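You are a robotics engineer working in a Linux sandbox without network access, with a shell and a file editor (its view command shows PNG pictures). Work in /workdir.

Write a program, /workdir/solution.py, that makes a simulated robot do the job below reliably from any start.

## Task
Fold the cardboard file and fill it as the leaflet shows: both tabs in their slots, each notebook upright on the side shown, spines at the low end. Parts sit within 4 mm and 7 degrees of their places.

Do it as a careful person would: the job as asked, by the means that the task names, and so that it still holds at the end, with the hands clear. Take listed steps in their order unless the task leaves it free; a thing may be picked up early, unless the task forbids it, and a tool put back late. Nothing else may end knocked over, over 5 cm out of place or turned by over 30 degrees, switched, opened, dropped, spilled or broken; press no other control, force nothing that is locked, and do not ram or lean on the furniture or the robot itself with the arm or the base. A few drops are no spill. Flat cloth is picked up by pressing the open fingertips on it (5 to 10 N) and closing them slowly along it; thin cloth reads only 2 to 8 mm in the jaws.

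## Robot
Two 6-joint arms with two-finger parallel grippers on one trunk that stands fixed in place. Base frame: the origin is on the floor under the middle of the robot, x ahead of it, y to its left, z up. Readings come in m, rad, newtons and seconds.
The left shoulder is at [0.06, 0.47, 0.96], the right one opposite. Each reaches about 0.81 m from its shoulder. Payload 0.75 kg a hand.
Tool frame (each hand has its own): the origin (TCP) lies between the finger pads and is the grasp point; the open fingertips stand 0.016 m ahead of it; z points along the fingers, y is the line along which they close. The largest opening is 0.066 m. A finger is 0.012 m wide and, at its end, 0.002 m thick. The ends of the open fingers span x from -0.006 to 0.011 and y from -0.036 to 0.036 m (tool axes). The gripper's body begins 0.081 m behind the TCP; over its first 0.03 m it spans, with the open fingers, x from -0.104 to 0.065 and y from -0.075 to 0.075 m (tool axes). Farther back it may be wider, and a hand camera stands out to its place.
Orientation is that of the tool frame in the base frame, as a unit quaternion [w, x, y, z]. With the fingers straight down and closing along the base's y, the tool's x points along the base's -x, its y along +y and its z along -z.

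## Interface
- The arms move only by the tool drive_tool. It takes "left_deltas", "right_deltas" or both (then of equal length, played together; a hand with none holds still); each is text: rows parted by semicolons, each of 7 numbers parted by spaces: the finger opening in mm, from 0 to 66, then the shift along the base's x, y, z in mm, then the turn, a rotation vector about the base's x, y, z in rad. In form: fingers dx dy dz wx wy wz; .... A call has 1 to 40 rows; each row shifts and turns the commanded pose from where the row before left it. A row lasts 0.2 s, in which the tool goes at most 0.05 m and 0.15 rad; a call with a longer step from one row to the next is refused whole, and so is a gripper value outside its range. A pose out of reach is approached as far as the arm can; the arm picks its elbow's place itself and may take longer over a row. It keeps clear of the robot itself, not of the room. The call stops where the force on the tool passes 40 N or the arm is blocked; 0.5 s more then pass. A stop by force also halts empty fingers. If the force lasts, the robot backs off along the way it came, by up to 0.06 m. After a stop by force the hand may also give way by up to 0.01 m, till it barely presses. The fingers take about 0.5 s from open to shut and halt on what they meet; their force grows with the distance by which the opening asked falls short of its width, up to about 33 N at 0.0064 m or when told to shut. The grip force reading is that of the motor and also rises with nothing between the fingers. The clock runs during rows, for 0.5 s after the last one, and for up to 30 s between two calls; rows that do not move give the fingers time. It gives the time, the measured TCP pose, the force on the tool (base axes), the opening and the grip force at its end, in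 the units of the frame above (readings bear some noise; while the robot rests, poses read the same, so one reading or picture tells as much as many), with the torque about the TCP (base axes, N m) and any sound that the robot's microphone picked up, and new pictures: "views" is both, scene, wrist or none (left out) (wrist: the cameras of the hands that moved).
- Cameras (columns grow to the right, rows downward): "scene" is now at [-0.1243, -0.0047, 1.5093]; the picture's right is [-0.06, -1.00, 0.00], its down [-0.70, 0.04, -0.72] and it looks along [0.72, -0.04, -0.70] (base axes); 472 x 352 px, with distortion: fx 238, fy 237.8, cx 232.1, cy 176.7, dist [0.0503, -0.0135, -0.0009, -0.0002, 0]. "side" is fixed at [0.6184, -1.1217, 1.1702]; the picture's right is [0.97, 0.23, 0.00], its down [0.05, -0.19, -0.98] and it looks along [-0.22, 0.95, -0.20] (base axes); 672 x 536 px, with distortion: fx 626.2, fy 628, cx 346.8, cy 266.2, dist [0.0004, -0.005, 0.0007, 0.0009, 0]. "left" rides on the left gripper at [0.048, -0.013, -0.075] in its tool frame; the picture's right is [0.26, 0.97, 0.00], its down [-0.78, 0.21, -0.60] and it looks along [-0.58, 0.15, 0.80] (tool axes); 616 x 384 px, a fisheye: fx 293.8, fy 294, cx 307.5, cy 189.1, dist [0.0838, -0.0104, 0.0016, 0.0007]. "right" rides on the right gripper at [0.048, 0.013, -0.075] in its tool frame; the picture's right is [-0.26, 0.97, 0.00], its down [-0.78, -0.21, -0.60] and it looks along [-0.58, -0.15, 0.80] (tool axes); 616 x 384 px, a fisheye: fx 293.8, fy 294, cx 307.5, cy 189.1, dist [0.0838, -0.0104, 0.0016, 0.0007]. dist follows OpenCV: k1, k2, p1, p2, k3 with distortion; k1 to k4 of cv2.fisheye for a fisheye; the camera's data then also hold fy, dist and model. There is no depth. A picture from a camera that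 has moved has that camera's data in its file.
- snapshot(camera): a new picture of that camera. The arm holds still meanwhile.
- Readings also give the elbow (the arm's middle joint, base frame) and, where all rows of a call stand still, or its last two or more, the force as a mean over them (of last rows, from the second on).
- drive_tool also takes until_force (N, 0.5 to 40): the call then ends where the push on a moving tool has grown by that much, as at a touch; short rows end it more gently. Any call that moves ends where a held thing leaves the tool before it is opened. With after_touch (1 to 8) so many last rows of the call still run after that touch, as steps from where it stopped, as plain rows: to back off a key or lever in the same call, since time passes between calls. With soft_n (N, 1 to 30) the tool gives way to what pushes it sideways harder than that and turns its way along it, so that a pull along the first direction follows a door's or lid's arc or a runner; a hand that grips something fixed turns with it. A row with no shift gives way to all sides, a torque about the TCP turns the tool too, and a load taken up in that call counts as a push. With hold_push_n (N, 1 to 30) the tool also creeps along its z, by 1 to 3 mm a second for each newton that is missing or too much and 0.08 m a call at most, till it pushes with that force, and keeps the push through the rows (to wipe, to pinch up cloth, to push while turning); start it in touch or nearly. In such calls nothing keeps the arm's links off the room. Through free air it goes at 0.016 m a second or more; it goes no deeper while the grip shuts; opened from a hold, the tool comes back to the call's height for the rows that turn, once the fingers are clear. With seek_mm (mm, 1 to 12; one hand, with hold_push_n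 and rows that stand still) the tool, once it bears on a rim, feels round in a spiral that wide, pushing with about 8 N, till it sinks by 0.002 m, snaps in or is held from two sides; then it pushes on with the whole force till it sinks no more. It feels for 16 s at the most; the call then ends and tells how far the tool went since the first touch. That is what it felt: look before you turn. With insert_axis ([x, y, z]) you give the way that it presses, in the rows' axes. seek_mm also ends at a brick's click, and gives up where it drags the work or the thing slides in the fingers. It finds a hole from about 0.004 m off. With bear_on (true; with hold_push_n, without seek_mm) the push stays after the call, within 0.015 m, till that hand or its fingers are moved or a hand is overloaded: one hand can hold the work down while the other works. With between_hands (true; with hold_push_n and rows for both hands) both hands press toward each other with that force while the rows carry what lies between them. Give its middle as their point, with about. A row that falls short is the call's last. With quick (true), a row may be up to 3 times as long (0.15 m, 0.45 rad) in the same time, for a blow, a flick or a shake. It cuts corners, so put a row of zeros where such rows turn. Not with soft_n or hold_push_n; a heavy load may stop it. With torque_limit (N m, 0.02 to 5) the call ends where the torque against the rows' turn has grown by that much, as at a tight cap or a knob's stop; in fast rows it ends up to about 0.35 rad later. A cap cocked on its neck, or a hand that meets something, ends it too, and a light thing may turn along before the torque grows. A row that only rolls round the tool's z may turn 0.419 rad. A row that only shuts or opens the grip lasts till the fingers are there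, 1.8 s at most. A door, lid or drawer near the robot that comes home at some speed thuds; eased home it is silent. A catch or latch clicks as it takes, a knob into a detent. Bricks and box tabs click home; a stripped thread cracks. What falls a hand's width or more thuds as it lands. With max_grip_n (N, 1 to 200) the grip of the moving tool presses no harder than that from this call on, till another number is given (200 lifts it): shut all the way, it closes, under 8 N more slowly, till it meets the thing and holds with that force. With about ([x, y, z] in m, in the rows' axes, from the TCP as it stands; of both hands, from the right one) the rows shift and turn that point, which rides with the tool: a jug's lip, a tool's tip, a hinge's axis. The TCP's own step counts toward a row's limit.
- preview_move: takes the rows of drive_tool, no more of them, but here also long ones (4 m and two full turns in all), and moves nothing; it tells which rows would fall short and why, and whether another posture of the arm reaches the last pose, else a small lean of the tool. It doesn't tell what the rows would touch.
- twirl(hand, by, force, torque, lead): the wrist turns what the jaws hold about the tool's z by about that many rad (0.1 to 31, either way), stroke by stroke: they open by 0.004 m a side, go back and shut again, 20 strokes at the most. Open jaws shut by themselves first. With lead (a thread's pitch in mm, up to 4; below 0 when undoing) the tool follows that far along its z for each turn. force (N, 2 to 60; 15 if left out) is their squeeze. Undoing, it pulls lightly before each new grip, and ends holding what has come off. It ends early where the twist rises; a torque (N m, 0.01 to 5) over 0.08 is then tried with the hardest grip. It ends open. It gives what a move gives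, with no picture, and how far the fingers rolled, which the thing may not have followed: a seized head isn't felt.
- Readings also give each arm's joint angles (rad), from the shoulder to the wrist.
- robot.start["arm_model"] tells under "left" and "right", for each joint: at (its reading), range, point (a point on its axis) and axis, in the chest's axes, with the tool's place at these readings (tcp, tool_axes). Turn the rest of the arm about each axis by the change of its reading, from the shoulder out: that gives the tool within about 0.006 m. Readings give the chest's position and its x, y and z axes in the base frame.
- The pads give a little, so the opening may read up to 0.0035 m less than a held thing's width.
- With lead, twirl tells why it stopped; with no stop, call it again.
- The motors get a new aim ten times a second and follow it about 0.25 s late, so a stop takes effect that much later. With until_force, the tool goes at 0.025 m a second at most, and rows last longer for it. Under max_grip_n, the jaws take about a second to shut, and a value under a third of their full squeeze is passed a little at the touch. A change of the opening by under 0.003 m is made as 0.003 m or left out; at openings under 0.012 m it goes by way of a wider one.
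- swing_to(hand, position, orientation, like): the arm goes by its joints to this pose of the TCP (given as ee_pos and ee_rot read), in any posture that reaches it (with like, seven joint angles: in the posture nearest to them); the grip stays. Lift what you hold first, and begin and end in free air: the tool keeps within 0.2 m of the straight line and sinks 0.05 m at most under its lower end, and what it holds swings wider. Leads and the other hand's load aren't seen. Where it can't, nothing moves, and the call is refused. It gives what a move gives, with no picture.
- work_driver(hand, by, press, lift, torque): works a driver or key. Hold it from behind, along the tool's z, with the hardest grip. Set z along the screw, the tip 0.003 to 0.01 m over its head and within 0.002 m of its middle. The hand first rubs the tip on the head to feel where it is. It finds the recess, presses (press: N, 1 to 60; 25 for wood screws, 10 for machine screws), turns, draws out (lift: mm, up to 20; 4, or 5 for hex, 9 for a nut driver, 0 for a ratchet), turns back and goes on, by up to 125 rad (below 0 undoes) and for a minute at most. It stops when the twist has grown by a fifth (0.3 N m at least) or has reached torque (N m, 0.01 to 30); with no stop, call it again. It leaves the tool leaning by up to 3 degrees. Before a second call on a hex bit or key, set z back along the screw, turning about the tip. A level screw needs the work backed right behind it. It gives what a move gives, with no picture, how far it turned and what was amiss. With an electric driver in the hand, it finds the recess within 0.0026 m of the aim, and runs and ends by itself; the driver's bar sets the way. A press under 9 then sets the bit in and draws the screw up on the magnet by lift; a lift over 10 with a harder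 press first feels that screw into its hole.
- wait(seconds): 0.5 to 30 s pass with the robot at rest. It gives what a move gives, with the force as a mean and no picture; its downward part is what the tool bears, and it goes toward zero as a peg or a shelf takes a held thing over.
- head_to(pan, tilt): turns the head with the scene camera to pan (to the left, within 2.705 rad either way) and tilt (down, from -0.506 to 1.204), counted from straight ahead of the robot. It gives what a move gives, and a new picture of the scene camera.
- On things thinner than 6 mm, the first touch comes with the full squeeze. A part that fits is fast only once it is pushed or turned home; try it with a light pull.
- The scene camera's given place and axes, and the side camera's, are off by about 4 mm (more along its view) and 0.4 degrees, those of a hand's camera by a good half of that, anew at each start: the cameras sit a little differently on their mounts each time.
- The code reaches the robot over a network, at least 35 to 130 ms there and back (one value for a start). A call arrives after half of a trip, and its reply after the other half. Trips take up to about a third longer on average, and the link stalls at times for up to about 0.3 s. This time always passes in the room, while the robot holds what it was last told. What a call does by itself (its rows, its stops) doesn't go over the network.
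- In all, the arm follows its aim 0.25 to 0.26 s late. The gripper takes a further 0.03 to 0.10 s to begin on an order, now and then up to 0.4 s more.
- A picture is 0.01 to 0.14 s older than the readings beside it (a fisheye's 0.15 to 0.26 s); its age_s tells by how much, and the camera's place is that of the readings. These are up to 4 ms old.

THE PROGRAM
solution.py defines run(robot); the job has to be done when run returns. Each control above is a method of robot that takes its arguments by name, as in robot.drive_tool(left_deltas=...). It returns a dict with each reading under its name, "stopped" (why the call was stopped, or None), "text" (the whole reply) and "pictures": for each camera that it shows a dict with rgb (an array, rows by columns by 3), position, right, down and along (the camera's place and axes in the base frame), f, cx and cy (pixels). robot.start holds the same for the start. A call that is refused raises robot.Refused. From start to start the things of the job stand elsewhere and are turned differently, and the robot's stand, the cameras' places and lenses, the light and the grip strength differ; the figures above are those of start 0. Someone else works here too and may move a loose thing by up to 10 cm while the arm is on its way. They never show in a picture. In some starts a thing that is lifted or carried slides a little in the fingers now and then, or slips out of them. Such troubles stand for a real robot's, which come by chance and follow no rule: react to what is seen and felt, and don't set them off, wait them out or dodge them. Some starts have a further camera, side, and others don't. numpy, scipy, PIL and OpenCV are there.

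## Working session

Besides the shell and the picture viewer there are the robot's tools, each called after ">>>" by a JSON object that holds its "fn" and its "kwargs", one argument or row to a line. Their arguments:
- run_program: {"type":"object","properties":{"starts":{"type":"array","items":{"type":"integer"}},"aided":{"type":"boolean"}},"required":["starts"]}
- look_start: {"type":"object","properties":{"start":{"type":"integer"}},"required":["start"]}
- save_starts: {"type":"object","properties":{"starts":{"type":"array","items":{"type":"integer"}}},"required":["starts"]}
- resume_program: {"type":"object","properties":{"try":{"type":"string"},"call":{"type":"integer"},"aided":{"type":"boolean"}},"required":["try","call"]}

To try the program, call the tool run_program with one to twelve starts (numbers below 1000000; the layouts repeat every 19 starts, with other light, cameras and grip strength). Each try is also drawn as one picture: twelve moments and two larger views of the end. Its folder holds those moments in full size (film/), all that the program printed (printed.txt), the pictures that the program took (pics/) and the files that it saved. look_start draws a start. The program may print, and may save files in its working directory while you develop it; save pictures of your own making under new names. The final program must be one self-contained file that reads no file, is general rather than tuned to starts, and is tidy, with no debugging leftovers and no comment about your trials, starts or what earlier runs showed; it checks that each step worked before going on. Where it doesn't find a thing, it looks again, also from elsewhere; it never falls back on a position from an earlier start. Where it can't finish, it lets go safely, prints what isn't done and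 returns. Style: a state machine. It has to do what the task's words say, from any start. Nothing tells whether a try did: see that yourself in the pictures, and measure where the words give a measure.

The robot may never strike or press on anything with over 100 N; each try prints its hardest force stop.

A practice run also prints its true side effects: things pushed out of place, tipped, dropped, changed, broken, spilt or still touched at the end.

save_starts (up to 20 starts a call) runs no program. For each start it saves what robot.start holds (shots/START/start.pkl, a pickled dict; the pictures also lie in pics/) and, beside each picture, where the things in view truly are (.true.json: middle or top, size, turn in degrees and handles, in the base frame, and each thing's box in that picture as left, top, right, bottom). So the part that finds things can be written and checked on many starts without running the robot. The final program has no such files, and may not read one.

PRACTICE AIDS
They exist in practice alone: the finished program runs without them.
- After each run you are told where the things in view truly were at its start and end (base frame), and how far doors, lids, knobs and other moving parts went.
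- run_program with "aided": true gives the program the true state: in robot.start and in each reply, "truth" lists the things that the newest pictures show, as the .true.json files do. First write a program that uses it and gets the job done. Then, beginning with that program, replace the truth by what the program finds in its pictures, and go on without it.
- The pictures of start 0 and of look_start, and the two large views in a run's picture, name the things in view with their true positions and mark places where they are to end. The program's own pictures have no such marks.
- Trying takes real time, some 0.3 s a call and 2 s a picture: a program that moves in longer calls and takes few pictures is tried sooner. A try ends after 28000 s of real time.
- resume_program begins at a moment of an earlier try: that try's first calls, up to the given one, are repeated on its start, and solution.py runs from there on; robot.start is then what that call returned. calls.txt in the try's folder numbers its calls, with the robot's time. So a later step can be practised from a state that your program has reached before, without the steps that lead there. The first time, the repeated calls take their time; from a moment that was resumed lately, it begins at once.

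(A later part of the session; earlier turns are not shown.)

```bash
cd /workdir; cat src/40_view.py src/45_fit.py src/57_cal.py
```

```text
# ---------------------------------------------------------------- pictures

OPEN_FINGERS = [np.array([(0, 108), (224, 88), (230, 130), (128, 384), (0, 384)]),
                np.array([(376, 165), (396, 136), (505, 208), (616, 242), (616, 384), (406, 384)])]


def camera_place(picture):
    axes = np.array([picture['right'], picture['down'], picture['along']]).T
    return pose(axes, 1000 * np.array(picture['position']))


def free_of_fingers(side):
    mask = np.ones((384, 616), np.uint8)
    cv2.fillPoly(mask, OPEN_FINGERS, 0)
    return mask if side == 'left' else mask[:, ::-1]


class View:
    """A picture as maps of brightness and of warmth, with the place of its camera."""

    def __init__(self, picture, place, usable=None):
        self.lens, self.place, self.rgb = picture, place, picture['rgb']
        log = np.log(self.rgb.astype(np.float32) + 10)
        self.light = gaussian_filter(log.mean(2), 0.6)
        self.warmth = gaussian_filter(0.7 * log[..., 0] + 0.3 * log[..., 1] - log[..., 2], 0.8)
        self.usable = np.ones(self.light.shape, np.uint8) if usable is None else usable
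        self.card = np.ones_like(self.light)

    def tell_card(self, middle):
        """Map what may be card: it is warmer than the table round some point, or too bright to tell."""
        pixels = self.project(np.insert(middle + grid(*[np.arange(-300, 301, 10)] * 2), 2, TABLE, 1))
        warmth = self.read(self.warmth, pixels[self.shows(pixels)])
        if len(warmth):
            self.card = np.clip((self.warmth - np.percentile(warmth, 35) - 0.02) / 0.05, self.rgb.max(2) > 247, 1)
        return self

    @property
    def eye(self):
        return self.place[:3, 3]

    def moved_to(self, place):
        other = copy(self)
        other.place = place
        return other

    def project(self, points):
        return self.pixels((points - self.eye) @ self.place[:3, :3])

    def pixels(self, q):
        k, ahead = self.lens['dist'], np.maximum(q[..., 2], 1e-3)
        if self.lens['model'] == 'fisheye':
            r = np.maximum(np.hypot(q[..., 0], q[..., 1]), 1e-9)
            t = np.minimum(np.arctan2(r, q[..., 2]), 1.5)
            scale = t * np.polyval([k[3], k[2], k[1], k[0], 1], t * t) / r
            x, y = q[..., 0] * scale, q[..., 1] * scale
        else:
            a, b = np.clip(q[..., 0] / ahead, -2, 2), np.clip(q[..., 1] / ahead, -2, 2)
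            r2 = a * a + b * b
            scale = np.polyval([k[4], k[1], k[0], 1], np.minimum(r2, 3))
            x = a * scale + 2 * k[2] * a * b + k[3] * (r2 + 2 * a * a)
            y = b * scale + k[2] * (r2 + 2 * b * b) + 2 * k[3] * a * b
        return np.stack([self.lens['f'] * x + self.lens['cx'], self.lens['fy'] * y + self.lens['cy']], -1)

    def shows(self, pixels):
        return self.read(self.usable, pixels, 0) > 0

    @staticmethod
    def read(image, pixels, order=1):
        return map_coordinates(image, [pixels[..., 1], pixels[..., 0]], order=order)

    def pixel_size(self, points):
        return np.linalg.norm(points - self.eye, axis=-1) / self.lens['f']

    def profiles(self, edge, offsets):
        """The pixels on lines across the edge, at offsets of about so many pixels."""
        middle = self.project(edge.points)
        step = self.project(edge.points + edge.across * self.pixel_size(edge.points)[:, None]) - middle
        return middle[:, None] + offsets[..., None] * step[:, None]

    @staticmethod
    def strength(light, warmth, outer):
        """How much drops in light and warmth look like an edge of the card, from 0 to 1."""
        drop = np.where(outer, np.maximum(light + 1.5 * warmth, 0.5 * abs(light) + np.minimum(warmth, 0)), abs(light))
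        return np.tanh(np.maximum(drop, 0) / 0.25)

    def evidence(self, edge, frames, width):
        """For each frame that may carry an outline, what speaks for each of its points within a width."""
        inside, outside = (self.project(carry(frames, edge.points + k * width * edge.across)) for k in (-1, 1))
        light, warmth = (self.read(image, inside) - self.read(image, outside) for image in (self.light, self.warmth))
        merit = (self.strength(light, warmth, edge.outer) + 0.2) * self.read(self.card, inside, 0) - 0.6
        return merit * np.where(edge.outer, 1, 0.5) * self.shows(inside) * self.shows(outside)

    def find_edges(self, edge, reach):
        """How many pixels farther out the picture has each edge point, and how strongly (nan if out of sight)."""
        offsets = np.arange(-reach - 1.25, reach + 1.26, 0.25)
        pixels = self.profiles(edge, offsets)
        lines = (self.read(self.light, pixels),
                 self.read(self.warmth, self.profiles(edge, offsets + (edge.rim / self.pixel_size(edge.points))[:, None])))
        strength = self.strength(*[line[:, :-10] - line[:, 10:] for line in lines], edge.outer[:, None])
        strength *= 0.2 + 0.8 * self.read(self.card, self.profiles(edge, offsets[5:-5] - 2.5), 0)
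        best = (strength * (1 - 0.15 * (offsets[5:-5] / reach) ** 2)).argmax(1)
        peak = strength[np.arange(len(best)), best] * (best > 0) * (best < strength.shape[1] - 1)
        return offsets[5:-5][best], np.where(self.shows(pixels).all(1), peak, np.nan)

    def camera_slopes(self, edge):
        """How many pixels each edge point seems to move for a twist of the camera."""
        axes = self.place[:3, :3]
        return -np.hstack([edge.across @ axes, turning(edge, axes.T, self.eye)]) / self.pixel_size(edge.points)[:, None]


def robust_step(slopes, misses, spread, scale, away=0):
    """The change that best explains the misses, of figures that are so far away from what was expected."""
    step = np.zeros(len(spread))
    for _ in range(6):
        weighted = slopes.T / (1 + ((misses - slopes @ step) / scale) ** 2)
        step = np.linalg.solve(weighted @ slopes + np.diag(spread ** -2.0), weighted @ misses - away / spread ** 2)
    return step


# -------------------------------------------------------- finding the file

def support(views, state):
    """For each panel, how many of its edge points the pictures should show, and how many of them they do."""
    counts = np.zeros((2, len(PANELS)))
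    for view in views:
        edge = contour(state, view.eye)
        peaks = view.find_edges(edge, 2.5)[1]
        weights = np.where(edge.outer, 1, 0.5) * np.isfinite(peaks)
        counts += [np.bincount(edge.panel, w, len(PANELS)) for w in (weights, weights * np.clip(np.nan_to_num(peaks) / 0.5, 0, 1))]
    return counts


def likely_spots(views, state, reach, turn, count):
    """The states with the file moved to where its outline fits best."""
    offsets = np.arange(-reach, reach + 1, 8)
    spots = state[:3] + grid(offsets, offsets, np.arange(-turn, turn + 1, 3))
    edges = [contour(state, view.eye) for view in views]
    for width, sparse, kept in ((7, 5, 150), (4, 2, 0)):
        merit = np.zeros(len(spots))
        for view, edge in zip(views, edges):
            edge = edge.only(np.flatnonzero(edge.outer)[::sparse])
            merit += np.concatenate([view.evidence(edge, on_table(some) @ inverse(on_table(state[:3])), width).sum(1)
                                     for some in np.array_split(spots, 1 + len(spots) // 3000)])
        spots = spots[np.argsort(-merit)]
        if kept:
            spots = (spots[:kept, None] + grid((-2, 2), (-2, 2), (-1, 0, 1))).reshape(-1, 3)
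    found = []
    while len(found) < count and len(spots):
        found.append(np.r_[spots[0], state[3:]])
        spots = spots[spot_distance(spots, spots[0]) > 20]
    return found


def bent(state, name, angle):
    """The state with one crease at an angle; the two at the top of a wall count as one."""
    if name[0] != 'top':
        return altered(state, {name: angle})
    top = min(0.9 * angle, 85)
    return altered(state, {name: top, ('inner', name[1]): angle - top})


def search_crease(views, state, name, likely):
    """Turn one crease to where the pictures bear its panels out best, with a liking for some angles."""
    panel, hanging = PANELS[name], MOVED_BY[:, SLOT[name] - 3]
    own = hanging if name[0] == 'top' else np.arange(len(PANELS)) == NUMBER[name]
    fine, angles, merits = np.arange(-10, 10, 4 if name[0] == 'ear' else 1), [], []
    for angle in range(5, 180 if name[0] == 'top' else 90, 20):
        trial, merit = bent(state, name, angle), np.zeros((len(fine), len(PANELS)))
        parent = panel_frames(trial)[NUMBER[panel.parent]]
        turns = parent @ hinge(panel.point, panel.axis, fine) @ inverse(parent)
        for view in views:
            edge = contour(trial, view.eye)
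            for part, frames in ((edge.only(hanging[edge.panel]), turns), (edge.only(~hanging[edge.panel]), HERE)):
                merit += view.evidence(part, frames, 3) @ np.eye(len(PANELS))[part.panel]
        angles.extend(angle + fine)
        merits.extend(merit[:, own | ~hanging].sum(1) + np.maximum(merit[:, hanging & ~own].sum(1), 0))
    strange = np.minimum(abs(np.subtract.outer(angles, likely)).min(1) / 20, 4 if name[0] == 'ear' else 2)
    return angles[np.argmax(merits - STRANGE * strange)]


STRANGE, STRANGE2 = 6, 2


def refine(views, state, spread, reaches=(6, 4, 3, 3)):
    """Draw the outline onto the edges in the pictures. Gives the state and how doubtful each figure of it stays."""
    start = state
    for reach in reaches:
        slopes, misses = [], []
        for view in views:
            edge = contour(state, view.eye)
            miss, peaks = view.find_edges(edge, reach)
            weights = np.where(peaks > 0.25, np.where(edge.outer, 1, 0.6), 0)
            slopes.append(state_slopes(state, edge) * (weights / view.pixel_size(edge.points))[:, None])
            misses.append(miss * weights)
        slopes = np.vstack(slopes) / 2
        state = state + robust_step(slopes, np.concatenate(misses) / 2, spread, max(0.5, reach / 6), state - start)
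    return state, np.sqrt(np.diag(np.linalg.inv(slopes.T @ slopes + np.diag(spread ** -2.0))))


LOOSE = np.array([6, 6, 3] + [6] * 12)


def locked(state):
    """The state as latched walls allow it, and how free each of its figures is."""
    spread, squared = LOOSE.copy(), max(state[SLOT['side', s]] for s in (FIRST, SECOND)) > 80
    for e in (LOW, TALL):
        if latched(state, e):
            outer, ears = 90 if squared else 86, [('ear', s, e) for s in (FIRST, SECOND)]
            angles = {('outer', e): outer, ('top', e): 89, ('inner', e): 90, **dict.fromkeys(ears, outer - 0.5)}
            state, spread = altered(state, angles), altered(spread, dict.fromkeys(angles, 0.2 if squared else 1))
    return state, spread


def fit_file(views, guesses, reach, turn):
    """The state that the pictures show, how doubtful its figures are, and the share of its outline that they bear out."""
    def crease(state, name):
        return state[SLOT[name]] + (state[SLOT['inner', name[1]]] if name[0] == 'top' else 0)

    def merit(state):
        shown, found = support(views, state).sum(1)
        strange = sum(min(min(abs(crease(state, name) - crease(guess, name)) for guess in guesses) / 20, 3) for name in creases)
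        return found - 0.7 * shown - STRANGE2 * strange

    creases = [name for name in SLOT if name[0] != 'inner']
    starts = [refine(views, start, LOOSE)[0] for guess in guesses for start in likely_spots(views, guess, reach, turn, 2)]
    state = max(starts, key=merit)
    for name in creases:
        likely = [crease(guess, name) for guess in guesses]
        shown, found = support(views, state)[:, MOVED_BY[:, SLOT[name] - 3]].sum(1)
        if np.ptp(likely) > 4 or found < 0.85 * shown:
            angle = search_crease(views, state, name, likely)
            if abs(angle - crease(state, name)) > 3:
                state = max(state, refine(views, bent(state, name, angle), LOOSE, (4, 3))[0], key=merit)
    state, doubt = refine(views, *locked(state), (4, 3, 2))
    shown, found = support(views, state).sum(1)
    return state, doubt, found / max(shown, 100)

# ------------------------------------------- choosing views, and calibration

# The outline of an open finger as the hand's camera sees it, in the tool frame.
FINGER = np.array([(11.32, 45.51, -4), (8.36, 33.11, 16), (-1.85, 33.03, 16), (-10.19, 35.26, -8)])


def viewpoints(arm, room, things, distances, chance, count):
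    """Joint angles from which the hand's camera looks down on some points, the hand well clear of them."""
    n = 6000
    axes = (rotation(chance.uniform(-0.9, 0.9, (n, 3)) * (1, 1, 0)) @ rotation(np.pi * Y)
            @ rotation(chance.uniform(-np.pi, np.pi, (n, 1)) * Z))
    rays = axes @ arm.mount[:3, :3] @ unit((0, -0.2, 1))
    tips = pose(axes, things.mean(0) - rays * chance.uniform(*distances, (n, 1)) - axes @ arm.mount[:3, 3]) @ TIP
    tips = tips[(rays[:, 2] < -0.72) & (arm.reach.gaps(tips, room)[1] > 90)]
    balls = carry(tips, np.vstack([GRIPPER[:, :3], np.zeros(3)]))
    tips = tips[np.linalg.norm(balls[:, :, None] - things, axis=-1).min((1, 2)) > 90]
    margins = arm.reach.margins(tips[:, None], room)[0]
    joints = arm.reach.joints(tips)[margins.argmax(0), np.arange(len(tips))]
    joints = joints[margins.max(0) > 0.3][:count]
    if not len(joints):
        raise Trouble(f'the {arm.side} hand finds no place to look from')
    return joints


def most_telling(candidates, slopes, count, start, effort=1.5):
    """A short tour of the candidates whose measurements together tell most; slopes are per usual error."""
    told = np.array([each_one.T @ each_one for each_one in map(slopes, candidates)])
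    known, chosen, tour = np.eye(told.shape[-1]), [], [start]
    for _ in range(min(count, len(candidates))):
        far = abs(candidates[:, None] - [start, *candidates[chosen]]).max(-1).min(1)
        gain = np.linalg.slogdet(known + told)[1] - effort * far
        gain[chosen] = -np.inf
        chosen.append(gain.argmax())
        known = known + told[chosen[-1]]
    while chosen:
        tour.append(candidates[chosen.pop(abs(candidates[chosen] - tour[-1]).max(1).argmin())])
    return tour[1:]


def finger_outline(eye):
    points, across = [], []
    for corners in (FINGER, FINGER * (1, -1, 1)):
        for a, b in zip(corners, corners[1:]):
            out = unit(np.cross(b - a, a - eye))
            points.extend(a + np.linspace(0.15, 0.85, 8)[:, None] * (b - a))
            across.extend([out * np.sign(out @ (a - corners.mean(0)))] * 8)
    return Contour(np.array(points), np.array(across), None, np.ones(len(points), bool))


def place_camera(view, image, outline, guesses, width, spread):
    """Correct a view's place by a known outline. Gives that measurement's weights, or None if it failed."""
    edge = outline(view.eye)
    sparse = Contour(edge.points[::3], edge.across[::3], None, None) if len(edge.points) > 100 else edge
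    view.place = inverse(guesses[view.contrast(gaussian_filter(image, 1.3), sparse, guesses, width).argmax()]) @ view.place
    for reach in (10, 6, 4, 3, 3):
        edge = outline(view.eye)
        misses, found = view.find_edges(image, edge, reach)
        slopes = view.camera_slopes(edge)[found]
        view.place = view.place @ twist(robust_step(slopes, misses[found], spread, max(0.5, reach / 6)))
    good = abs(misses[found]) < 1
    if good.sum() < max(20, 0.6 * view.shows(view.project(edge.points)).sum()):
        return None
    doubt = np.linalg.inv(slopes[good].T @ slopes[good] / 3 + 1e-9 * np.eye(6)) + np.diag([0.3] * 3 + [0.001] * 3) ** 2
    return np.linalg.cholesky(np.linalg.inv(doubt)).T


def error_slopes(place_with, errors):
    """How a camera twists for the usual amount of each of the arm's errors."""
    back_here = inverse(place_with(errors))
    return 100 * np.array([untwist(back_here @ place_with(errors + step)) for step in np.diag(Reach.SPREAD / 100)]).T


def fit_errors(sights):
    """The arm's errors from sights (place as a function of them, place seen, weights), and each sight's misfit."""
    usual = np.zeros(len(Reach.SPREAD))
    for _ in range(4):
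        errors = usual * Reach.SPREAD
        slopes = np.vstack([weights @ error_slopes(place_with, errors) for place_with, _, weights in sights])
        misses = np.array([weights @ untwist(inverse(place_with(errors)) @ seen) for place_with, seen, weights in sights])
        usual += np.linalg.solve(slopes.T @ slopes + np.eye(len(usual)), slopes.T @ misses.ravel() - usual)
    return usual * Reach.SPREAD, np.linalg.norm(misses, axis=1)


def calibrate(arm, room, state, chance, count, distances):
    """Find an arm's errors by looking at the flat blank from many sides, and at its own fingers."""
    def slopes(joints):
        view = arm.lens.moved_to(arm.camera(joints))
        edge = contour(state, view.eye)
        shown = view.shows(view.project(edge.points))
        per_error = error_slopes(partial(arm.camera, joints), arm.reach.errors)
        return view.camera_slopes(edge)[shown] @ per_error * max(0, shown.mean() - 0.35)

    steps, middle = grid(np.arange(-45, 46, 5), np.arange(-45, 46, 5), np.arange(-7.5, 8, 1.5)), on_table(state[:3])
    guesses = on_table(state[:3] + steps) @ inverse(middle)
    candidates = viewpoints(arm, room, carry(middle, shape_of(state)), distances, chance, 150)
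    sights, lights = [], []
    for joints in most_telling(candidates, slopes, count, arm.goal, effort=0):
        arm.travel(joints)
        view = arm.look()
        lights.append(view.light)
        weights = place_camera(view, view.light + 1.5 * view.warmth, partial(contour, state), guesses, 5,
                               np.array([10] * 3 + [0.03] * 3))
        if weights is not None:
            sights.append((partial(arm.camera, arm.joints), view.place, weights))
    own = View(arm.lens.lens, arm.mount)
    weights = place_camera(own, -np.mean(lights, 0), finger_outline, pose(origin=grid(*[np.arange(-8, 9)] * 3)), 1,
                           np.array([3] * 3 + [0.001] * 3))
    if weights is not None:
        sights.append((lambda errors: arm.mount @ twist(errors[12:]), own.place, weights))
    while len(sights) >= max(5, count - 2):
        errors, misfits = fit_errors(sights)
        if misfits.max() < 5:
            arm.reach = Reach(arm.side, errors)
            return
        del sights[misfits.argmax()]
    raise Trouble(f'the views of the {arm.side} hand do not agree')
```

```bash
cd /workdir; cat src/50_room.py src/55_arm.py
```

```text
# ------------------------------------------------------------ room to move

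TIP = shift(3.2, 0, 16)
FLIP = pose(rotation(np.pi * Z))
PLATFORM = (shift(-100, 0, 700), np.array([275, 620, 130]))
# Balls round the gripper's body, its neck and its open fingers, from the fingertips: x, y, z and radius.
BODY = np.array([(-3, -55, -111, 26), (-3, 55, -111, 26), (-3, 0, -111, 26), (-83, 0, -116, 30), (45, 0, -94, 22),
                 (-3, 0, -156, 40), (-3, 0, -216, 45)], float)
GRIPPER = np.vstack([BODY, (0, 0, -61, 20)])
SHUT_HAND = np.vstack([GRIPPER, (0, 0, -10, 20)])
OPEN_HAND = np.vstack([GRIPPER, [(0, s * y, z, r) for s in (-1, 1) for y, z, r in ((35, -6, 8), (44, -45, 18))]])


def body_balls(tips):
    """The balls of the gripper's body at some poses, either way round."""
    centres = carry(np.array([tips, tips @ FLIP]), BODY[:, :3])
    return np.concatenate([centres, centres[..., :1] * 0 + BODY[:, 3:]], -1).reshape(-1, 4)


def ball_gaps(these, those):
    return np.linalg.norm(these[..., None, :3] - those[:, :3], axis=-1) - these[..., 3:] - those[:, 3]


class Room:
    """What stands round the file, and where the table is bare."""

    CORNER, CELL = np.array([100, -600]), 10

    def __init__(self):
        self.things = {'platform': PLATFORM}
        self.bare = np.ones((90, 140), bool)
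        self.books = {}
        self.file_states = []

    def put(self, book, frame):
        self.books[book.name], self.things[book.name] = frame, standing(frame, book.size)

    def without(self, *names):
        other = copy(self)
        other.things = {name: box for name, box in self.things.items() if name not in names}
        return other

    def clearance(self, points):
        return np.min([box_distance(points, *box) for box in self.things.values()], 0)

    def distance(self, points):
        """As clearance, but also from the table and from the file in any state that it may be in."""
        cards = [card_distance(state, points).min(-1) for state in self.file_states]
        return np.min([self.clearance(points), points[..., 2] - TABLE, *cards], 0)

    def holds(self, shape, spots, gap=14):
        """Whether the points of a shape fit at these spots: on bare table, and clear of everything."""
        points = carry(on_table(spots), shape)
        cells = np.round((points[:, shape[:, 2] < 30, :2] - self.CORNER) / self.CELL).astype(int)
        cells = np.clip(cells, 0, np.array(self.bare.shape) - 1)
        return self.bare[cells[..., 0], cells[..., 1]].all(1) & (self.clearance(points).min(1) > gap)


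class Reach:
    """An arm's kinematics with the errors of this robot: of its stand, its joints and its camera's mount."""

    SPREAD = np.array([10, 10, 5, 0.0055, 0.0055, 0.02] + [0.003] * 3 + [0.04] * 3 + [2.6] * 3 + [0.0026] * 3)

    def __init__(self, side, errors=np.zeros(18)):
        self.side, self.errors, self.offsets = side, errors, errors[6:12]
        self.stand = shift(*SHOULDER[side]) @ twist(errors[:6]) @ shift(*-SHOULDER[side])

    def tip(self, joints):
        return self.stand @ forward(self.side, joints + self.offsets) @ TIP

    def joints(self, tips):
        return solve(self.side, inverse(self.stand) @ tips @ inverse(TIP)) - self.offsets

    def gaps(self, tips, room):
        """How near the gripper and the forearm come to things and to the shoulder, and how near to the table."""
        balls = carry(tips, SHUT_HAND[:, :3])
        floor = (balls[..., :-1, 2] - TABLE - GRIPPER[:, 3]).min(-1)
        shoulder = np.linalg.norm(balls[..., :2] - SHOULDER[self.side][:2], axis=-1) - 90
        shoulder += np.maximum(balls[..., 2] - 1000, 0)
        return (np.minimum(room.clearance(balls), shoulder) - SHUT_HAND[:, 3]).min(-1), floor

    def link_gaps(self, tips, points):
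        """How near some points (..., k, 3) come to the middle lines of the arm's links."""
        wrist = carry(tips @ inverse(TIP), (0, 0, -HAND)) - SHOULDER[self.side]
        reach = np.hypot(wrist[..., :1], wrist[..., 1:2])
        lean = bend(reach, wrist[..., 2:])[0] + KINK
        elbow = UPPER_ARM * np.concatenate([np.sin(lean) * wrist[..., :2] / reach, np.cos(lean)], -1)
        links = [a + t * (b - a) for a, b in ((0, elbow), (elbow, wrist)) for t in np.linspace(0, 1, 7)]
        return np.min([np.linalg.norm(points - SHOULDER[self.side] - at[..., None, :], axis=-1).min(-1) for at in links], 0)

    def margins(self, paths, room, straightest=0.25):
        """How easily paths (n, poses, 4, 4) are followed, by flip and wrist posture; in rad, 20 mm count 0.3."""
        out = []
        for tips in (paths, paths @ FLIP):
            q = self.joints(tips)
            margin = np.minimum(0.1 + np.minimum(q - LOWEST, HIGHEST - q).min(-1), abs(q[..., 4] + self.offsets[4]))
            margin = np.minimum(margin, q[..., 2] - KINK - straightest).min(-1)
            margin[abs(np.diff(q, axis=-2)).max((-1, -2), initial=0) > 1] = -1
            fair = margin.max(0) > 0
            things, floor = self.gaps(tips[fair], room)
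            margin[:, fair] = np.minimum(margin[:, fair], np.minimum(0.015 * things, 0.1 + 0.03 * floor).min(-1))
            out.append(margin)
        return np.array(out)


# ------------------------------------------------------------------ an arm

WIDE, FULL = 66, 200
# The joints are soft and stick. What each falls short of its aim, in rad:
SAG = np.array([0, 2.9, 2, 10, 8, 0]) * 1e-3        # per N m of the arm's weight
GIVE = np.array([2.3, 2.9, 2, 10, 8, 0]) * 1e-3     # per N m of a push
STICK = np.array([3, 8, 9.5, 5, 6.5, 4.5]) * 1e-3   # against the way it turns
BIND = np.array([0, 1.2, 0, 0, 0, 0]) * 1e-3        # the same, per N m


def raised(side, joints, height=1200):
    """The same posture with the wrist high above everything."""
    wrist = chain(side, joints)[2][3] - SHOULDER[side]
    high = joints.copy()
    high[1:3] = bend(np.clip(np.hypot(*wrist[:2]), 250, 450), max(height - SHOULDER[side][2], min(wrist[2], 370)))
    pitch = joints[4] + np.cos(joints[3]) * (joints - high)[1:3].sum()
    high[4] = np.clip(pitch, LOWEST[4] + 0.15, HIGHEST[4] - 0.15)
    return high


class Arm:
    """Takes the fingertips to poses in the base frame, aiming ahead by what the joints fall short."""

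    def __init__(self, robot, side, room):
        self.robot, self.side, self.room = robot, side, room
        self.reach, self.reply, self.partner = Reach(side), robot.start, None
        picture = robot.start['pictures'][side]
        self.mount = inverse(self.read_pose()) @ camera_place(picture)
        self.lens = View(picture, self.mount, free_of_fingers(side))
        self.opening, self.push = WIDE, np.zeros(3)
        self.settle()

    def read(self, name):
        return self.reply[f'{self.side}_{name}']

    def read_pose(self):
        return pose(Rotation.from_quat(np.roll(self.read('ee_rot'), -1)).as_matrix(), 1000 * np.array(self.read('ee_pos')))

    @property
    def joints(self):
        q = np.delete(self.read('joint angles'), 2)
        slopes, miss = jacobian(self.side, q), (self.read_pose() - forward(self.side, q))[:3, 3]
        return q + np.linalg.solve(slopes.T @ slopes + 2e4 * np.eye(6), slopes.T @ miss)

    @property
    def tip(self):
        return self.reach.tip(self.joints)

    @property
    def width(self):
        return 1000 * self.read('opening')

    def camera(self, joints, errors=None):
        reach = self.reach if errors is None else Reach(self.side, errors)
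        return reach.tip(joints) @ inverse(TIP) @ self.mount @ twist(reach.errors[12:])

    def settle(self):
        self.goal, self.way = self.joints, np.zeros(6)
        self.aim = forward(self.side, self.lead())

    def lead(self):
        weight = weight_torque(self.side, self.goal)
        push = jacobian(self.side, self.goal).T @ self.push / 1000
        pushed = 0.6 * np.clip(push / 3, -1, 1)
        way = pushed + (1 - abs(pushed)) * self.way
        return self.goal - SAG * weight + GIVE * push + way * (STICK + BIND * abs(weight + push))

    def row(self, tip, opening):
        both = self.reach.joints(tip)
        joints = both[abs(both - self.goal).sum(1).argmin()]
        self.way = np.clip(self.way + (joints - self.goal) / 0.0015, -1, 1)
        self.goal, self.opening = joints, min(opening, WIDE)
        led = forward(self.side, self.lead())
        way, turn = led[:3, 3] - self.aim[:3, 3], turn_between(self.aim, led)
        part = 1 / max(1, np.linalg.norm(way) / 49, np.linalg.norm(turn) / 0.148)
        self.aim = pose(rotation(part * turn) @ self.aim[:3, :3], self.aim[:3, 3] + part * way)
        return '%.1f %.3f %.3f %.3f %.6f %.6f %.6f' % (self.opening, *part * way, *part * turn)

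    def drive(self, rows, **options):
        self.reply = self.robot.drive_tool(**{f'{self.side}_deltas': '; '.join(rows)}, **options)
        if self.reply['stopped'] or 'out of reach' in self.reply['text']:
            self.settle()
        return not self.reply['stopped']

    def move(self, *tips, opening=None, step=20, angle=0.1, **options):
        """Go through these poses; false if something is in the way."""
        plan, start = [], self.reach.tip(self.goal)
        for tip, width in zip(tips, np.broadcast_to(self.opening if opening is None else opening, len(tips))):
            plan += [(between, width) for between in fill_in(start, [tip], step, angle)]
            start = tip
        while plan:
            if self.drive([self.row(*part) for part in plan[:40]], **options):
                plan = plan[40:]
            elif 'left the tool' in self.reply['text']:
                row = re.search(r'stopped in row (\d+)', self.reply['text'])
                plan = plan[int(row[1]) if row else 40:]
            else:
                return False
        return True

    def grip(self, opening, force=None, **options):
        self.opening = min(opening, WIDE)
        self.drive([f'{self.opening:.1f} 0 0 0 0 0 0'], **options, **({'max_grip_n': force} if force else {}))

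    def press(self, newtons):
        """Lean on what is under the fingertips."""
        tip, before = self.reach.tip(self.goal), self.way
        torque = jacobian(self.side, self.goal).T @ (-newtons * Z) / 1000
        after = np.where(abs(GIVE * torque) > 0.001, np.sign(torque), before)
        rows = []
        for t in (0.25, 0.5, 0.75, 1):
            self.push, self.way = -t * newtons * Z, before + t * (after - before)
            rows.append(self.row(tip, self.opening))
        self.drive(rows)

    def loosen(self):
        self.push = np.zeros(3)
        self.move(shift(z=5) @ self.reach.tip(self.goal), opening=self.width + 8)

    def pause(self, seconds):
        self.reply = self.robot.wait(seconds=seconds)

    def swing(self, joints, halvings=3):
        start = self.joints
        self.goal, self.way = joints, np.clip((joints - start) / 0.01, -1, 1)
        led = np.clip(self.lead(), LOWEST, HIGHEST)
        self.aim = forward(self.side, led)
        try:
            self.reply = self.robot.swing_to(
                hand=self.side, position=(self.aim[:3, 3] / 1000).tolist(), like=np.insert(led, 2, 0).tolist(),
                orientation=np.roll(Rotation.from_matrix(self.aim[:3, :3]).as_quat(), 1).tolist())
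        except self.robot.Refused as refusal:
            self.settle()
            if not halvings:
                raise Trouble(f'the {self.side} arm may not swing there: {refusal}') from refusal
            self.swing((start + joints) / 2, halvings - 1)
            self.swing(joints, halvings - 1)
        if self.reply['stopped']:
            self.settle()
            raise Trouble(f'the {self.side} arm was stopped on its way')

    def slack(self, stops):
        """By how much the hand keeps farther from everything than it should, swinging on through these joint angles."""
        way = np.vstack([np.linspace(a, b, 16) for a, b in zip([self.goal, *stops], stops)])
        balls = carry(np.array([self.reach.tip(joints) for joints in way]), OPEN_HAND[:, :3])
        other_hand = ball_gaps(np.insert(balls, 3, 0, -1), body_balls(self.partner.tip)).min(-1)
        gaps = (np.minimum(self.room.distance(balls), other_hand) - OPEN_HAND[:, 3]).min(1)
        near_ends = [gaps[i] - 3 + 0.15 * np.linalg.norm(balls - balls[i], axis=-1).max(1) for i in (0, -1)]
        return (gaps - np.minimum(np.minimum(*near_ends), 55)).min()

    def travel(self, joints):
        """Go to these joint angles by the shortest way that is clear."""
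        rise, descend = raised(self.side, self.goal), raised(self.side, joints)
        both = self.reach.joints(shift(z=90) @ self.reach.tip(joints))
        over = np.clip(both[abs(both - joints).sum(1).argmin()], LOWEST + 0.05, HIGHEST - 0.05)
        routes = [[*leave, *arrive, joints] for leave in ([], [rise]) for arrive in ([], [over], [descend], [descend, over])]
        for stop in max(routes, key=lambda stops: min(self.slack(stops), 0) - 0.5 * len(stops)):
            self.swing(stop)

    def park(self):
        lean, elbow = bend(300, 340)
        for stop in (raised(self.side, self.goal, 1300), np.array([0, lean, elbow, 0, np.pi - 0.4 - lean - elbow, 0])):
            if abs(stop - self.goal).max() > 0.05:
                self.swing(stop)

    def look(self):
        """A picture of the hand's camera; the fingers must be wide open."""
        self.grip(WIDE, views='wrist')
        return View(self.reply['pictures'][self.side], self.camera(self.joints), self.lens.usable)
```

```bash
cd /workdir; cat src/60_moves.py src/65_books.py
```

```text
# ------------------------------------------------------------ folding moves
# A move is a script of fingertip poses in the file's frame: z along the fingers, y as they close.

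FINGER_BACK = np.array([(s * x, -y, -z) for s in (-1, 1) for x, y, z in ((6, 2, 0), (10, 12.5, 20), (14, 29, 45))])


class Script(list):
    """Actions of an arm that move one panel of the file, with all that hangs on it."""

    def __init__(self, state, panel):
        super().__init__()
        self.state, self.panel = state, panel
        self.carried = (HERE,)  # the frames that the whole file passes through
        self.aloft = None       # poses of the hand, and where parts of the file then stand high
        self.approach = None    # how many actions bring the hand to the card
        self.holds = []         # grips for the other hand, of which one must hold the file meanwhile

    def go(self, *poses, opening=None, step=20, angle=0.1):
        self.append(('move', poses, dict(opening=opening, step=step, angle=angle)))
        return self

    def engage(self):
        self.approach = self.approach or len(self)
        return self

    def do(self, action, *args):
        self.engage().append((action, args, {}))
        return self

    def path(self, actions=None):
        poses = [p for action, args, _ in self[:actions] if action == 'move' for p in args]
        return np.array(poses[:1] + fill_in(poses[0], poses[1:], 45, 0.25))

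    def card_gaps(self, path, panels):
        """How near the gripper's body comes to some panels, for both ways round."""
        balls = carry(shift(z=TABLE) @ np.array([path, path @ FLIP]), BODY[:, :3])
        gaps = card_distance(np.r_[0, 0, 0, self.state[3:]], balls) - BODY[:, 3:]
        return gaps[..., panels].min((1, 2, 3), initial=np.inf)

    def margins(self, arm, spots):
        """How easily an arm plays this with the file at some spots: by flip, wrist posture and spot."""
        path, approach = self.path(), self.path(self.approach)
        still = [self.panel not in ('floor', *lineage(name)) for name in PANELS]
        gaps = np.minimum(self.card_gaps(approach, slice(None)), self.card_gaps(path, still))
        files = on_table(spots)[:, None]
        margins = np.minimum(arm.reach.margins(files @ path, arm.room), 0.13 + 0.015 * gaps[:, None, None])
        if self.aloft:
            fair = margins.max((0, 1)) > 0
            gaps = arm.reach.link_gaps(files[fair] @ self.aloft[0], carry(files[fair], self.aloft[1])).min(1)
            margins[..., fair] = np.minimum(margins[..., fair], 0.008 * (gaps - 70))
        return margins

    def hold_margins(self, arm, spots):
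        """How easily the other arm takes each hold, clear of this one: by hold and spot."""
        files, path, out = on_table(spots)[:, None], self.path(), []
        mine = body_balls(path)
        for hold in self.holds:
            tip = hold.path()[-1:]
            margin, others = hold.margins(arm.partner, spots).max((0, 1)), body_balls(tip)
            fair = files[margin > 0]
            links = np.minimum(arm.reach.link_gaps(fair @ path[::2], carry(fair, others[:, :3])).min(1),
                               arm.partner.reach.link_gaps(fair @ tip, carry(fair, mine[::3, :3]))[:, 0])
            margin[margin > 0] = np.minimum(margin[margin > 0], 0.008 * (links - 90))
            out.append(np.minimum(margin, 0.01 * ball_gaps(mine, others).min()))
        return np.array(out)


def hand(tip, along, closing):
    z = unit(along)
    y = unit(closing - z * (z @ closing))
    return pose(np.array([np.cross(y, z), y, z]).T, tip)


def back(tip, distance):
    return tip @ shift(z=-distance)


def up(tip, distance):
    return shift(z=distance) @ tip


def face_hold(point, heading):
    """The fingers lie on both faces of the flat card and point along a heading."""
    return hand((*point, CARD / 2), (*cs(heading), 0), Z)


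def at_angle(state, name, hold):
    """Where a hold on a panel is, as a function of that panel's crease."""
    return lambda angle: panel_frame(name, altered(state, {name: angle})) @ hold


def sweep(where, start, end, n=5):
    return [where(angle) for angle in np.linspace(start, end, n)]


def hook_ear(state, s, press=20, grip=12):
    """One fingertip holds the side down while the other lifts the low ear by its edge."""
    crease = np.array([-EAR_X, 58 * s, 0])
    anchor, ear = crease + (30, 0, CARD), EAR_TIP - EAR_X

    def jaws(angle, gap=0):
        edge = crease + (ear + gap) * np.array([-cs(angle)[0], 0, cs(angle)[1]])
        closing = unit(edge - anchor)
        return hand((anchor + edge) / 2, closing * closing[2] - Z, closing)

    script = Script(state, ('ear', s, LOW)).go(up(jaws(0), 70), opening=64).go(up(jaws(0, 6), 12)).go(jaws(0, 6), step=4)
    script.do('press', press).do('grip', 0, grip).go(*sweep(jaws, 0, 65)[1:], angle=0.05)
    return script.do('pause', 1).do('loosen').go(up(jaws(65), 70))


def scoop(state, name, edge, heading, slope, depth, nip, spare):
    """Slide one finger under a panel's edge and shut on it while raising it to the hand's slope."""
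    rest = state[SLOT[name]]
    slope = max(slope, rest)
    tip = at_angle(state, name, face_hold(edge, heading))(slope)
    along, normal = tip[:3, 2], tip[:3, 1]
    inward = unit(np.cross(panel_frame(name, state)[:3, :3] @ PANELS[name].axis, Z))
    inward *= np.sign(inward @ along)

    def rim(angle):
        return at_angle(state, name, shift(*edge))(angle)[:3, 3]

    def under(angle, opening):
        return pose(tip[:3, :3], rim(angle) + deep * along + opening / 2 * normal)

    lowest = (FINGER_BACK @ tip[2, :3]).min()
    deep = np.clip((rim(rest)[2] + lowest - 2) / -along[2], 2, depth)
    angles = np.linspace(rest, slope, 5)
    wedge = deep * np.tan(np.radians(slope - angles)) + CARD
    wide = np.clip(wedge[0] + spare, 24, 64)
    before = shift(*-(18 + deep * (along @ inward)) * inward) @ under(rest, wide)
    closing = np.linspace(wide, wedge[0], 4)[1:]
    script = Script(state, name).go(up(before, 60), opening=wide).go(before).go(under(rest, wide), step=8)
    script.go(*[under(rest, w) for w in closing], opening=closing, step=50).do('grip', 0, nip)
    script.go(*map(under, angles[1:], wedge[1:]), step=50)
    script.do('grip', 12).go(back(under(slope, 8), deep - depth), step=5).do('grip', 0, FULL)
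    return script, face_hold(edge + depth * cs(heading), heading), slope


def let_go(script, tip, opening, distance):
    return script.do('grip', opening).go(back(tip, distance), up(back(tip, distance), 35))


def start_side(state, s, slope, skew, roll):
    """Roll a flat side up by its low ear, so that a finger fits under it afterwards."""
    side, ear = ('side', s), ('ear', s, LOW)
    script, hold, slope = scoop(state, ear, np.array([-EAR_TIP, 62 * s]), -skew * s, slope, 20, 12, 13)
    script.panel = side

    def at(ear_angle, side_angle):
        return panel_frame(ear, altered(state, {ear: ear_angle, side: side_angle})) @ hold

    end = at(46, 0.38 * roll)
    script.go(at(50, 12), at(40, 25), at(38, roll), angle=0.07).do('pause', 0.5).go(at(38, 0.6 * roll), end)
    return let_go(script, end, 22, 45)


def raise_side(state, s, x, skew, slope):
    name = 'side', s
    script, hold, slope = scoop(state, name, np.array([x, s * side_top(x)]), (skew - 90) * s, slope, 36, 22, 22)
    at = at_angle(state, name, hold)
    script.go(*sweep(at, slope, 102, 6)).do('pause', 0.5).go(*sweep(at, 102, 54))
    return let_go(script, at(54), 24, 60)


def fold_side(state, s, skew, slope):
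    """Fold a side well past upright, or it springs out of the walls later.

    The fingers lie across the low ear's crease and keep it flat, so that it does not meet the floor.
    """
    name = 'side', s
    script, hold, slope = scoop(state, name, np.array([-93 - skew / 6, 87 * s]), (skew - 90) * s, slope, 28, 22, 22)
    at = at_angle(state, name, hold)
    script.go(*sweep(at, slope, 124, 7)).do('pause', 0.5).go(*sweep(at, 124, 68))
    return let_go(script, at(68), 26, 55)


def fold_ear(state, s, e, skew):
    """Grip an ear from above and turn it in."""
    name, top = ('ear', s, e), 142 if e == TALL else 79
    heading = -s * (90 + e * skew)
    at = at_angle(state, name, face_hold((e * (116 - skew / 4), s * (top - 20)), heading))
    start = at(state[SLOT[name]])
    script = Script(state, name).go(back(start, 65), opening=24).go(start, step=10).do('grip', 0, FULL)
    script.go(*sweep(at, state[SLOT[name]], 122, 8)).do('pause', 0.5).go(*sweep(at, 122, 68))
    return script.do('grip', 14).go(back(at(68), 65))


def take_side(state, s, x, skew, panel='floor', depth=25):
    """Grip a raised side by its faces."""
    at = at_angle(state, ('side', s), face_hold((x, s * (side_top(x) - depth)), (skew - 90) * s))
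    rest = at(state[SLOT['side', s]])
    return Script(state, panel).go(back(rest, depth + 47), opening=36).go(rest, step=12).do('grip', 0, FULL), at, rest


def fold_outer_wall(state, e, s, x, skew, slide):
    """Stand the file on its end: the table folds the strip that lies on it."""
    script, _, rest = take_side(state, s, x, skew * e)
    t = np.linspace(0, 1, 7)
    lift, angle = (15, 96) if e == TALL else (9, 103)
    way = np.outer(t, -e * slide * X) + np.outer(np.minimum(2 * t, (2 + t) / 3), lift * Z)
    script.carried = pose(origin=way) @ hinge((e * WALL_X[e][0], 0, 0), e * Y, angle * t)
    tipped = script.carried @ rest
    strip = [along_strip(-e, strip_angles(state, -e), d) for d in np.linspace(-40, WALL_X[-e][3] - WALL_X[-e][2], 4)]
    script.aloft = tipped, carry(script.carried, [(-e * x, 0, z) for x, z in strip])
    script.go(*tipped).do('pause', 1).go(*tipped[::-1])
    return script.do('grip', 36).go(back(rest, 72))


def along_strip(e, angles, distance):
    """How far out and how high a point of the inner wall is."""
    x = WALL_X[e]
    lengths = (x[1] - x[0], x[2] - x[1], distance)
    return np.array([x[0], CARD / 2]) + cs(np.cumsum(angles)) @ lengths


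def over_end(e, point, pitch, across=True):
    """A hand in the middle plane; at a pitch of 90 it points down, at less it points inward."""
    along = np.array([-e * cs(pitch)[0], 0, -cs(pitch)[1]])
    return hand((e * point[0], 0, point[1]), along, Y if across else np.cross(Y, along))


def holds_for(state, e):
    """How the other hand may keep the file from sliding while one end is worked on."""
    places = ((10, 30), (10, 0), (25, 55), (0, -25)) if e == TALL else ((55, 15), (45, 40), (65, -10), (66, -35))
    holds = [take_side(state, s, x, skew * e)[0] for s in (FIRST, SECOND) for x, skew in places]
    return holds + [take_low_wall(state, skew)[0] for skew in (0, 30, -30) if e == TALL and latched(state, LOW)]


def take_low_wall(state, skew):
    tip = hand((3.4 - WALL_X[LOW][0] - 40 * cs(state[SLOT['outer', LOW]])[0], 0, 34), (0, cs(skew)[1], -cs(skew)[0]), X)
    return Script(state, 'floor').go(back(tip, 95), opening=40).go(tip, step=12).do('grip', 0, FULL), tip


def curl_wall(state, e, pitch, skew):
    """Push the strip up with shut fingers, over and down into the file, so that it bends at its top."""
    outer, bent = state[SLOT['outer', e]], strip_angles(state, e)[1:].sum()
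    spot, beyond, stands = (80, 70, (76, 75, 72, 65, 55)) if e == TALL else (36, 50, (100, 97, 90, 80, 68))
    first = np.clip(outer + bent - 10, 25, pitch)
    under = over_end(e, (0, 0), first)
    under = pose(rotation(np.radians(skew) * unit(np.cross(under[:3, 2], Y)) * e)) @ under
    over = pose(rotation(np.radians(0.35 * skew) * X * e)) @ over_end(e, (0, 0), pitch)

    def at(outer, bend, gap=0):
        x, z = along_strip(e, (outer, 0.93 * bend, 0.07 * bend), spot) + (5.5 + gap) * cs(outer + bend - 90)
        return shift(e * x, 0, z) @ blend(under, over, np.interp(outer + bend, (first + 10, 190), (0, 1)))

    start = at(outer, bent, 10)
    shapes = [(stand, bend) for stand, bend in zip(stands, (20, 55, 100, 130, 161)) if bend > bent + 15]
    script = Script(state, ('outer', e)).go(back(start, beyond), opening=0).go(start, step=12).engage()
    for a, b in zip([(outer, bent), *shapes], shapes):
        script.go(*[at(*shape) for shape in np.linspace(a, b, 3)[1:]], step=9)
    script.holds = holds_for(state, e)
    return script.do('pause', 0.5).go(up(at(*shapes[-1], 10), 2 * spot + 15), step=12)


def straddle_wall(state, e, pitch, stand):
    """Put the open fingers over the curled strip and stand it up between them; gives where the outer one then is."""
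    rest = strip_angles(state, e)
    wide, gap, height = (64, 14, 34) if e == TALL else (40, 7, 13)

    def apex(outer):
        return along_strip(e, (outer, 0, 0), WALL_X[e][1] - WALL_X[e][2])

    def over(point, pitch, deep, gap):
        return over_end(e, point + (CARD / 2 + gap - wide / 2) * cs(pitch - 90) - deep * cs(pitch), pitch, False)

    touch = (wide - 6) * np.tan(np.radians(rest.sum() - 90 - pitch))
    deep = max(touch + 8, 0.4 * (wide - 6))
    script = Script(state, ('outer', e)).go(over(apex(rest[0]), pitch, min(touch, 0) - 45, gap), opening=wide)
    script.go(over(apex(rest[0]), pitch, touch - 8, gap), step=12).engage()
    script.go(*[over(apex(rest[0] + t * (stand - rest[0])), pitch + t * (90 - pitch),
                     deep + t * (0.68 * (wide - 6) - deep), gap * max(0, 1 - 3 * t)) for t in np.linspace(0, 1, 7)], step=8)
    finger = max(WALL_X[e][0], apex(stand)[0]) + CARD / 2
    script.holds = holds_for(state, e)
    return script.go(upright(e, finger, wide, height), step=6).do('go_on_alone'), finger


def upright(e, outer_finger, opening, height):
    return over_end(e, (outer_finger - opening / 2, height), 90, False)


def seat_tab(script, e, finger, height):
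    """Let the tab drop into its slot, then stroke down the doubled wall, which takes the inner one home."""
    script.do('grip', 14).go(upright(e, finger, 10, height)).do('grip', 0, 5)
    script.go(upright(e, finger, 10, height - 8), step=2).do('pause', 0.5)
    script.do('grip', 14, FULL).do('grip', 20).do('grip', 40)
    return script.go(upright(e, finger + 18, 40, height), upright(e, finger + 18, 40, 152 if e == TALL else 92))


def latch_low_wall(state, pitch):
    script, finger = straddle_wall(state, LOW, pitch, 92)
    for opening in (33, 29, 26, 22, 19, 16, 13, 10):
        script.go(upright(LOW, finger, opening, 13), opening=opening, step=50)
    return seat_tab(script.do('grip', 0, FULL), LOW, finger, 14)


def latch_tall_wall(state, pitch, stand):
    """The wall leans while the fingers close: the tab then digs in and bends the second crease, but does not jam."""
    def astride(outer, opening):
        point = (WALL_X[TALL][0], CARD / 2) + 38 * cs(outer) + (opening - CARD) / 2 * cs(outer + 90)
        return over_end(TALL, point, outer, False)

    script, finger = straddle_wall(state, TALL, pitch, stand)
    shut = WALL_X[TALL][0] + CARD / 2
    for opening in (57, 52, 47, 42, 37, 33, 29, 26):
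        script.go(upright(TALL, np.interp(opening, (10, 116 - stand), (shut, finger)), opening, 34), opening=opening, step=50)
    script.go(astride(72, 26), step=6, angle=0.06)
    for opening in (22, 19, 16, 13):
        script.go(astride(72, opening), opening=opening)
    script.do('grip', 0, FULL).do('press', 8).go(astride(82, 10), astride(94, 10), step=4, angle=0.05).do('pause', 0.5)
    return seat_tab(script.do('grip', 13).do('grip', 0).do('press', 0), TALL, shut, 40)


def stand_side(state, s, x, skew):
    """Bring a side upright, so that its ears slide into the doubled end walls."""
    script, at, _ = take_side(state, s, x, skew, ('side', s), 30)
    script.do('press', 9).go(*sweep(at, state[SLOT['side', s]], 95), step=8).do('pause', 0.5)
    return script.go(at(90)).do('press', 0).do('grip', 24).go(back(at(90), 75))


def ways_to_slide(state, carried):
    """Scripts that slide the file through some frames: by a flat strip's edges, by a side or by the low wall."""
    goal, scripts = carried[-1], []

    def add(script, tip, opening, retreat):
        script.carried = carried
        script.go(*carried @ up(tip, 3), goal @ tip, step=18, angle=0.08).do('grip', opening).go(back(goal @ tip, retreat))
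        scripts.append(script)

    for pitch in (90, 110, 70):
        for e, x in ((LOW, 188), (TALL, 245), (TALL, 315)):
            if abs(strip_angles(state, e)).max() < 6:
                tip = over_end(e, (x, 0.5), pitch)
                script = Script(state, 'floor').go(up(tip, 60), opening=WIDE).go(up(tip, 12)).go(tip, step=4)
                add(script.do('press', 4).do('grip', 0, 22).do('press', 0), tip, WIDE, 60)
    for s in (FIRST, SECOND):
        for x, skew in ((30, 0), (40, 35), (20, -35)) if state[SLOT['side', s]] > 33 else ():
            script, _, tip = take_side(state, s, x, skew)
            add(script, tip, 30, 72)
    for skew in (0, 30, -30) if latched(state, LOW) else ():
        add(*take_low_wall(state, skew), 40, 95)
    return scripts


Fold = namedtuple('Fold', 'name done moves result')


def above(angles):
    """A test for whether any of some creases has passed its angle."""
    return lambda state: any(state[SLOT[name]] > angle for name, angle in angles.items())


def moves(make, *choices):
    return lambda state: [make(state, *choice) for choice in choices]


def plan_folds():
    """The folds in their order: how to tell that one is done, the ways to do it, and what it leaves."""
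    sides, folds = ((FIRST, 'first'), (SECOND, 'second')), []
    for s, word in sides:
        side, low = ('side', s), ('ear', s, LOW)
        ways = [(s, *way, roll) for roll in (58, 52) for way in ((52, 15), (55, 25), (48, 0), (58, 35))]
        folds += [Fold(f'lift the {word} low ear', above({low: 19, side: 13}), moves(hook_ear, (s,)), {low: 30}),
                  Fold(f'lift the {word} side', above({side: 13}), moves(start_side, *ways), {side: 22})]
    for s, word in sides:
        ways = [(s, x, skew, slope) for slope in (55, 65) for x, skew in ((45, 20), (70, 0), (45, 40), (70, -20))]
        folds.append(Fold(f'raise the {word} side', above({('side', s): 38}), moves(raise_side, *ways), {('side', s): 48}))
        ways = [(s, *way) for way in ((40, 62), (28, 58), (50, 66), (40, 70), (15, 58), (28, 68))]
        done = above({('side', s): 57, **{('ear', other, TALL): 30 for other, _ in sides}})
        folds.append(Fold(f'fold the {word} side', done, moves(fold_side, *ways), {('side', s): 64, ('ear', s, LOW): 17}))
    for e, end in ((TALL, 'tall'), (LOW, 'low')):
        for s, word in sides:
            ways = [(s, e, skew) for skew in (15, 35, 0, 50)]
            folds.append(Fold(f'fold the {word} {end} ear', above({('ear', s, e): 42}), moves(fold_ear, *ways), {('ear', s, e): 63}))
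    for e, word, holds in ((TALL, 'tall', ((40, 45), (20, 35), (66, 55), (40, 55))), (LOW, 'low', ((0, 20), (-20, 10), (40, 30)))):
        ways = [(e, s, *hold, slide) for slide in (0, 110, 220) for hold in holds for s in (FIRST, SECOND)]
        folds.append(Fold(f'raise the {word} wall', above({('outer', e): 28}), moves(fold_outer_wall, *ways),
                          {('outer', e): 35 if e == TALL else 47}))
    latches = {LOW: moves(latch_low_wall, (55,), (62,)),
               TALL: moves(latch_tall_wall, *[(pitch, stand) for pitch in (55, 62) for stand in (62, 66)])}
    for e, word, curled in ((LOW, 'low', (53, 68, 14)), (TALL, 'tall', (45, 84, 2))):
        strip = ('outer', e), ('top', e), ('inner', e)
        ways = [(e, pitch, skew) for skew in (0, 35, -35, 65, -65) for pitch in (98, 72)]
        shut = {**dict(zip(strip, (86, 89, 90))), **{('ear', s, e): 86 for s, _ in sides}}
        folds += [Fold(f'curl the {word} wall', partial(curled_over, e=e), moves(curl_wall, *ways), dict(zip(strip, curled))),
                  Fold(f'latch the {word} wall', partial(latched, e=e), latches[e], shut)]
    for s, word in sides:
        ways = [(s, x, skew) for x in (30, 0) for skew in (0, 25, -25, 45, -45)]
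        folds.append(Fold(f'stand the {word} side', above({('side', s): 85}), moves(stand_side, *ways),
                          {('side', s): 90, ('outer', LOW): 90, ('outer', TALL): 90}))
    return folds


FOLDS = plan_folds()


# ---------------------------------------------------------- the notebooks
# A notebook's frame: the origin under its middle, x from the spine to the fore-edge.

# Where it ends in the file; how deep it is gripped; how far to the second side of its place it comes in; and
# the gates it may come through: so far behind its place and so high.
Book = namedtuple('Book', 'name size place depth aside gates')
BOOKS = (Book('orange', np.array([150, 22, 185]), shift(0, -14.5, CARD), 30, 7, ((0, 138),)),
         Book('green', np.array([155, 24, 210]), shift(0, 14, CARD), 21, 12, ((0, 203), (185, 138))))
RACK_FLOOR, RACK = 10, np.array([164, 124, 70])
# Where along its top the fingertips hold it, and how far they lean.
BOOK_GRIPS = ((0, 0), (3, 15), (5, 30), (-5, 45), (-20, 60), (-25, 75), (-30, 88))


def ways_to_load(book):
    return [(grip, gate, draw) for grip in BOOK_GRIPS for gate in book.gates for draw in (0, 70)]


def standing(frame, size):
    return frame @ shift(z=size[2] / 2), size / 2


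def outline_of(size):
    return grid(np.linspace(-0.5, 0.5, 7), (-0.5, 0.5), (0, 1)) * size


def book_hold(book, x, lean):
    depth = book.depth if lean < 70 else book.depth - 5
    return hand((x, 0, book.size[2] - depth), (cs(lean)[1], 0, -cs(lean)[0]), Y)


def book_route(book, frame, places, gate, draw):
    """A notebook's frames on the way to each place: 4 to lift it, drawing it back; 6 across; 3 to lower it."""
    out = frame @ np.array([HERE, shift(z=8), shift(-draw, 0, 72), shift(-1.5 * draw, 0, 138)])
    start, height = spot_of(out[-1]), out[-1, 2, 3] - TABLE
    way = spot_way(start, spot_of(places @ shift(-gate[0], book.aside)))
    t = np.linspace(1 / 6, 1, 6)[:, None]
    across = on_table(start + way[:, None] * t) @ pose(origin=Z * (height + np.minimum(2 * t, 1) * (gate[1] - height)))
    down = places[:, None] @ np.array([shift(0, book.aside, 135), shift(z=70), HERE])
    return np.concatenate([np.broadcast_to(out, (len(places), 4, 4, 4)), across, down], 1)
```

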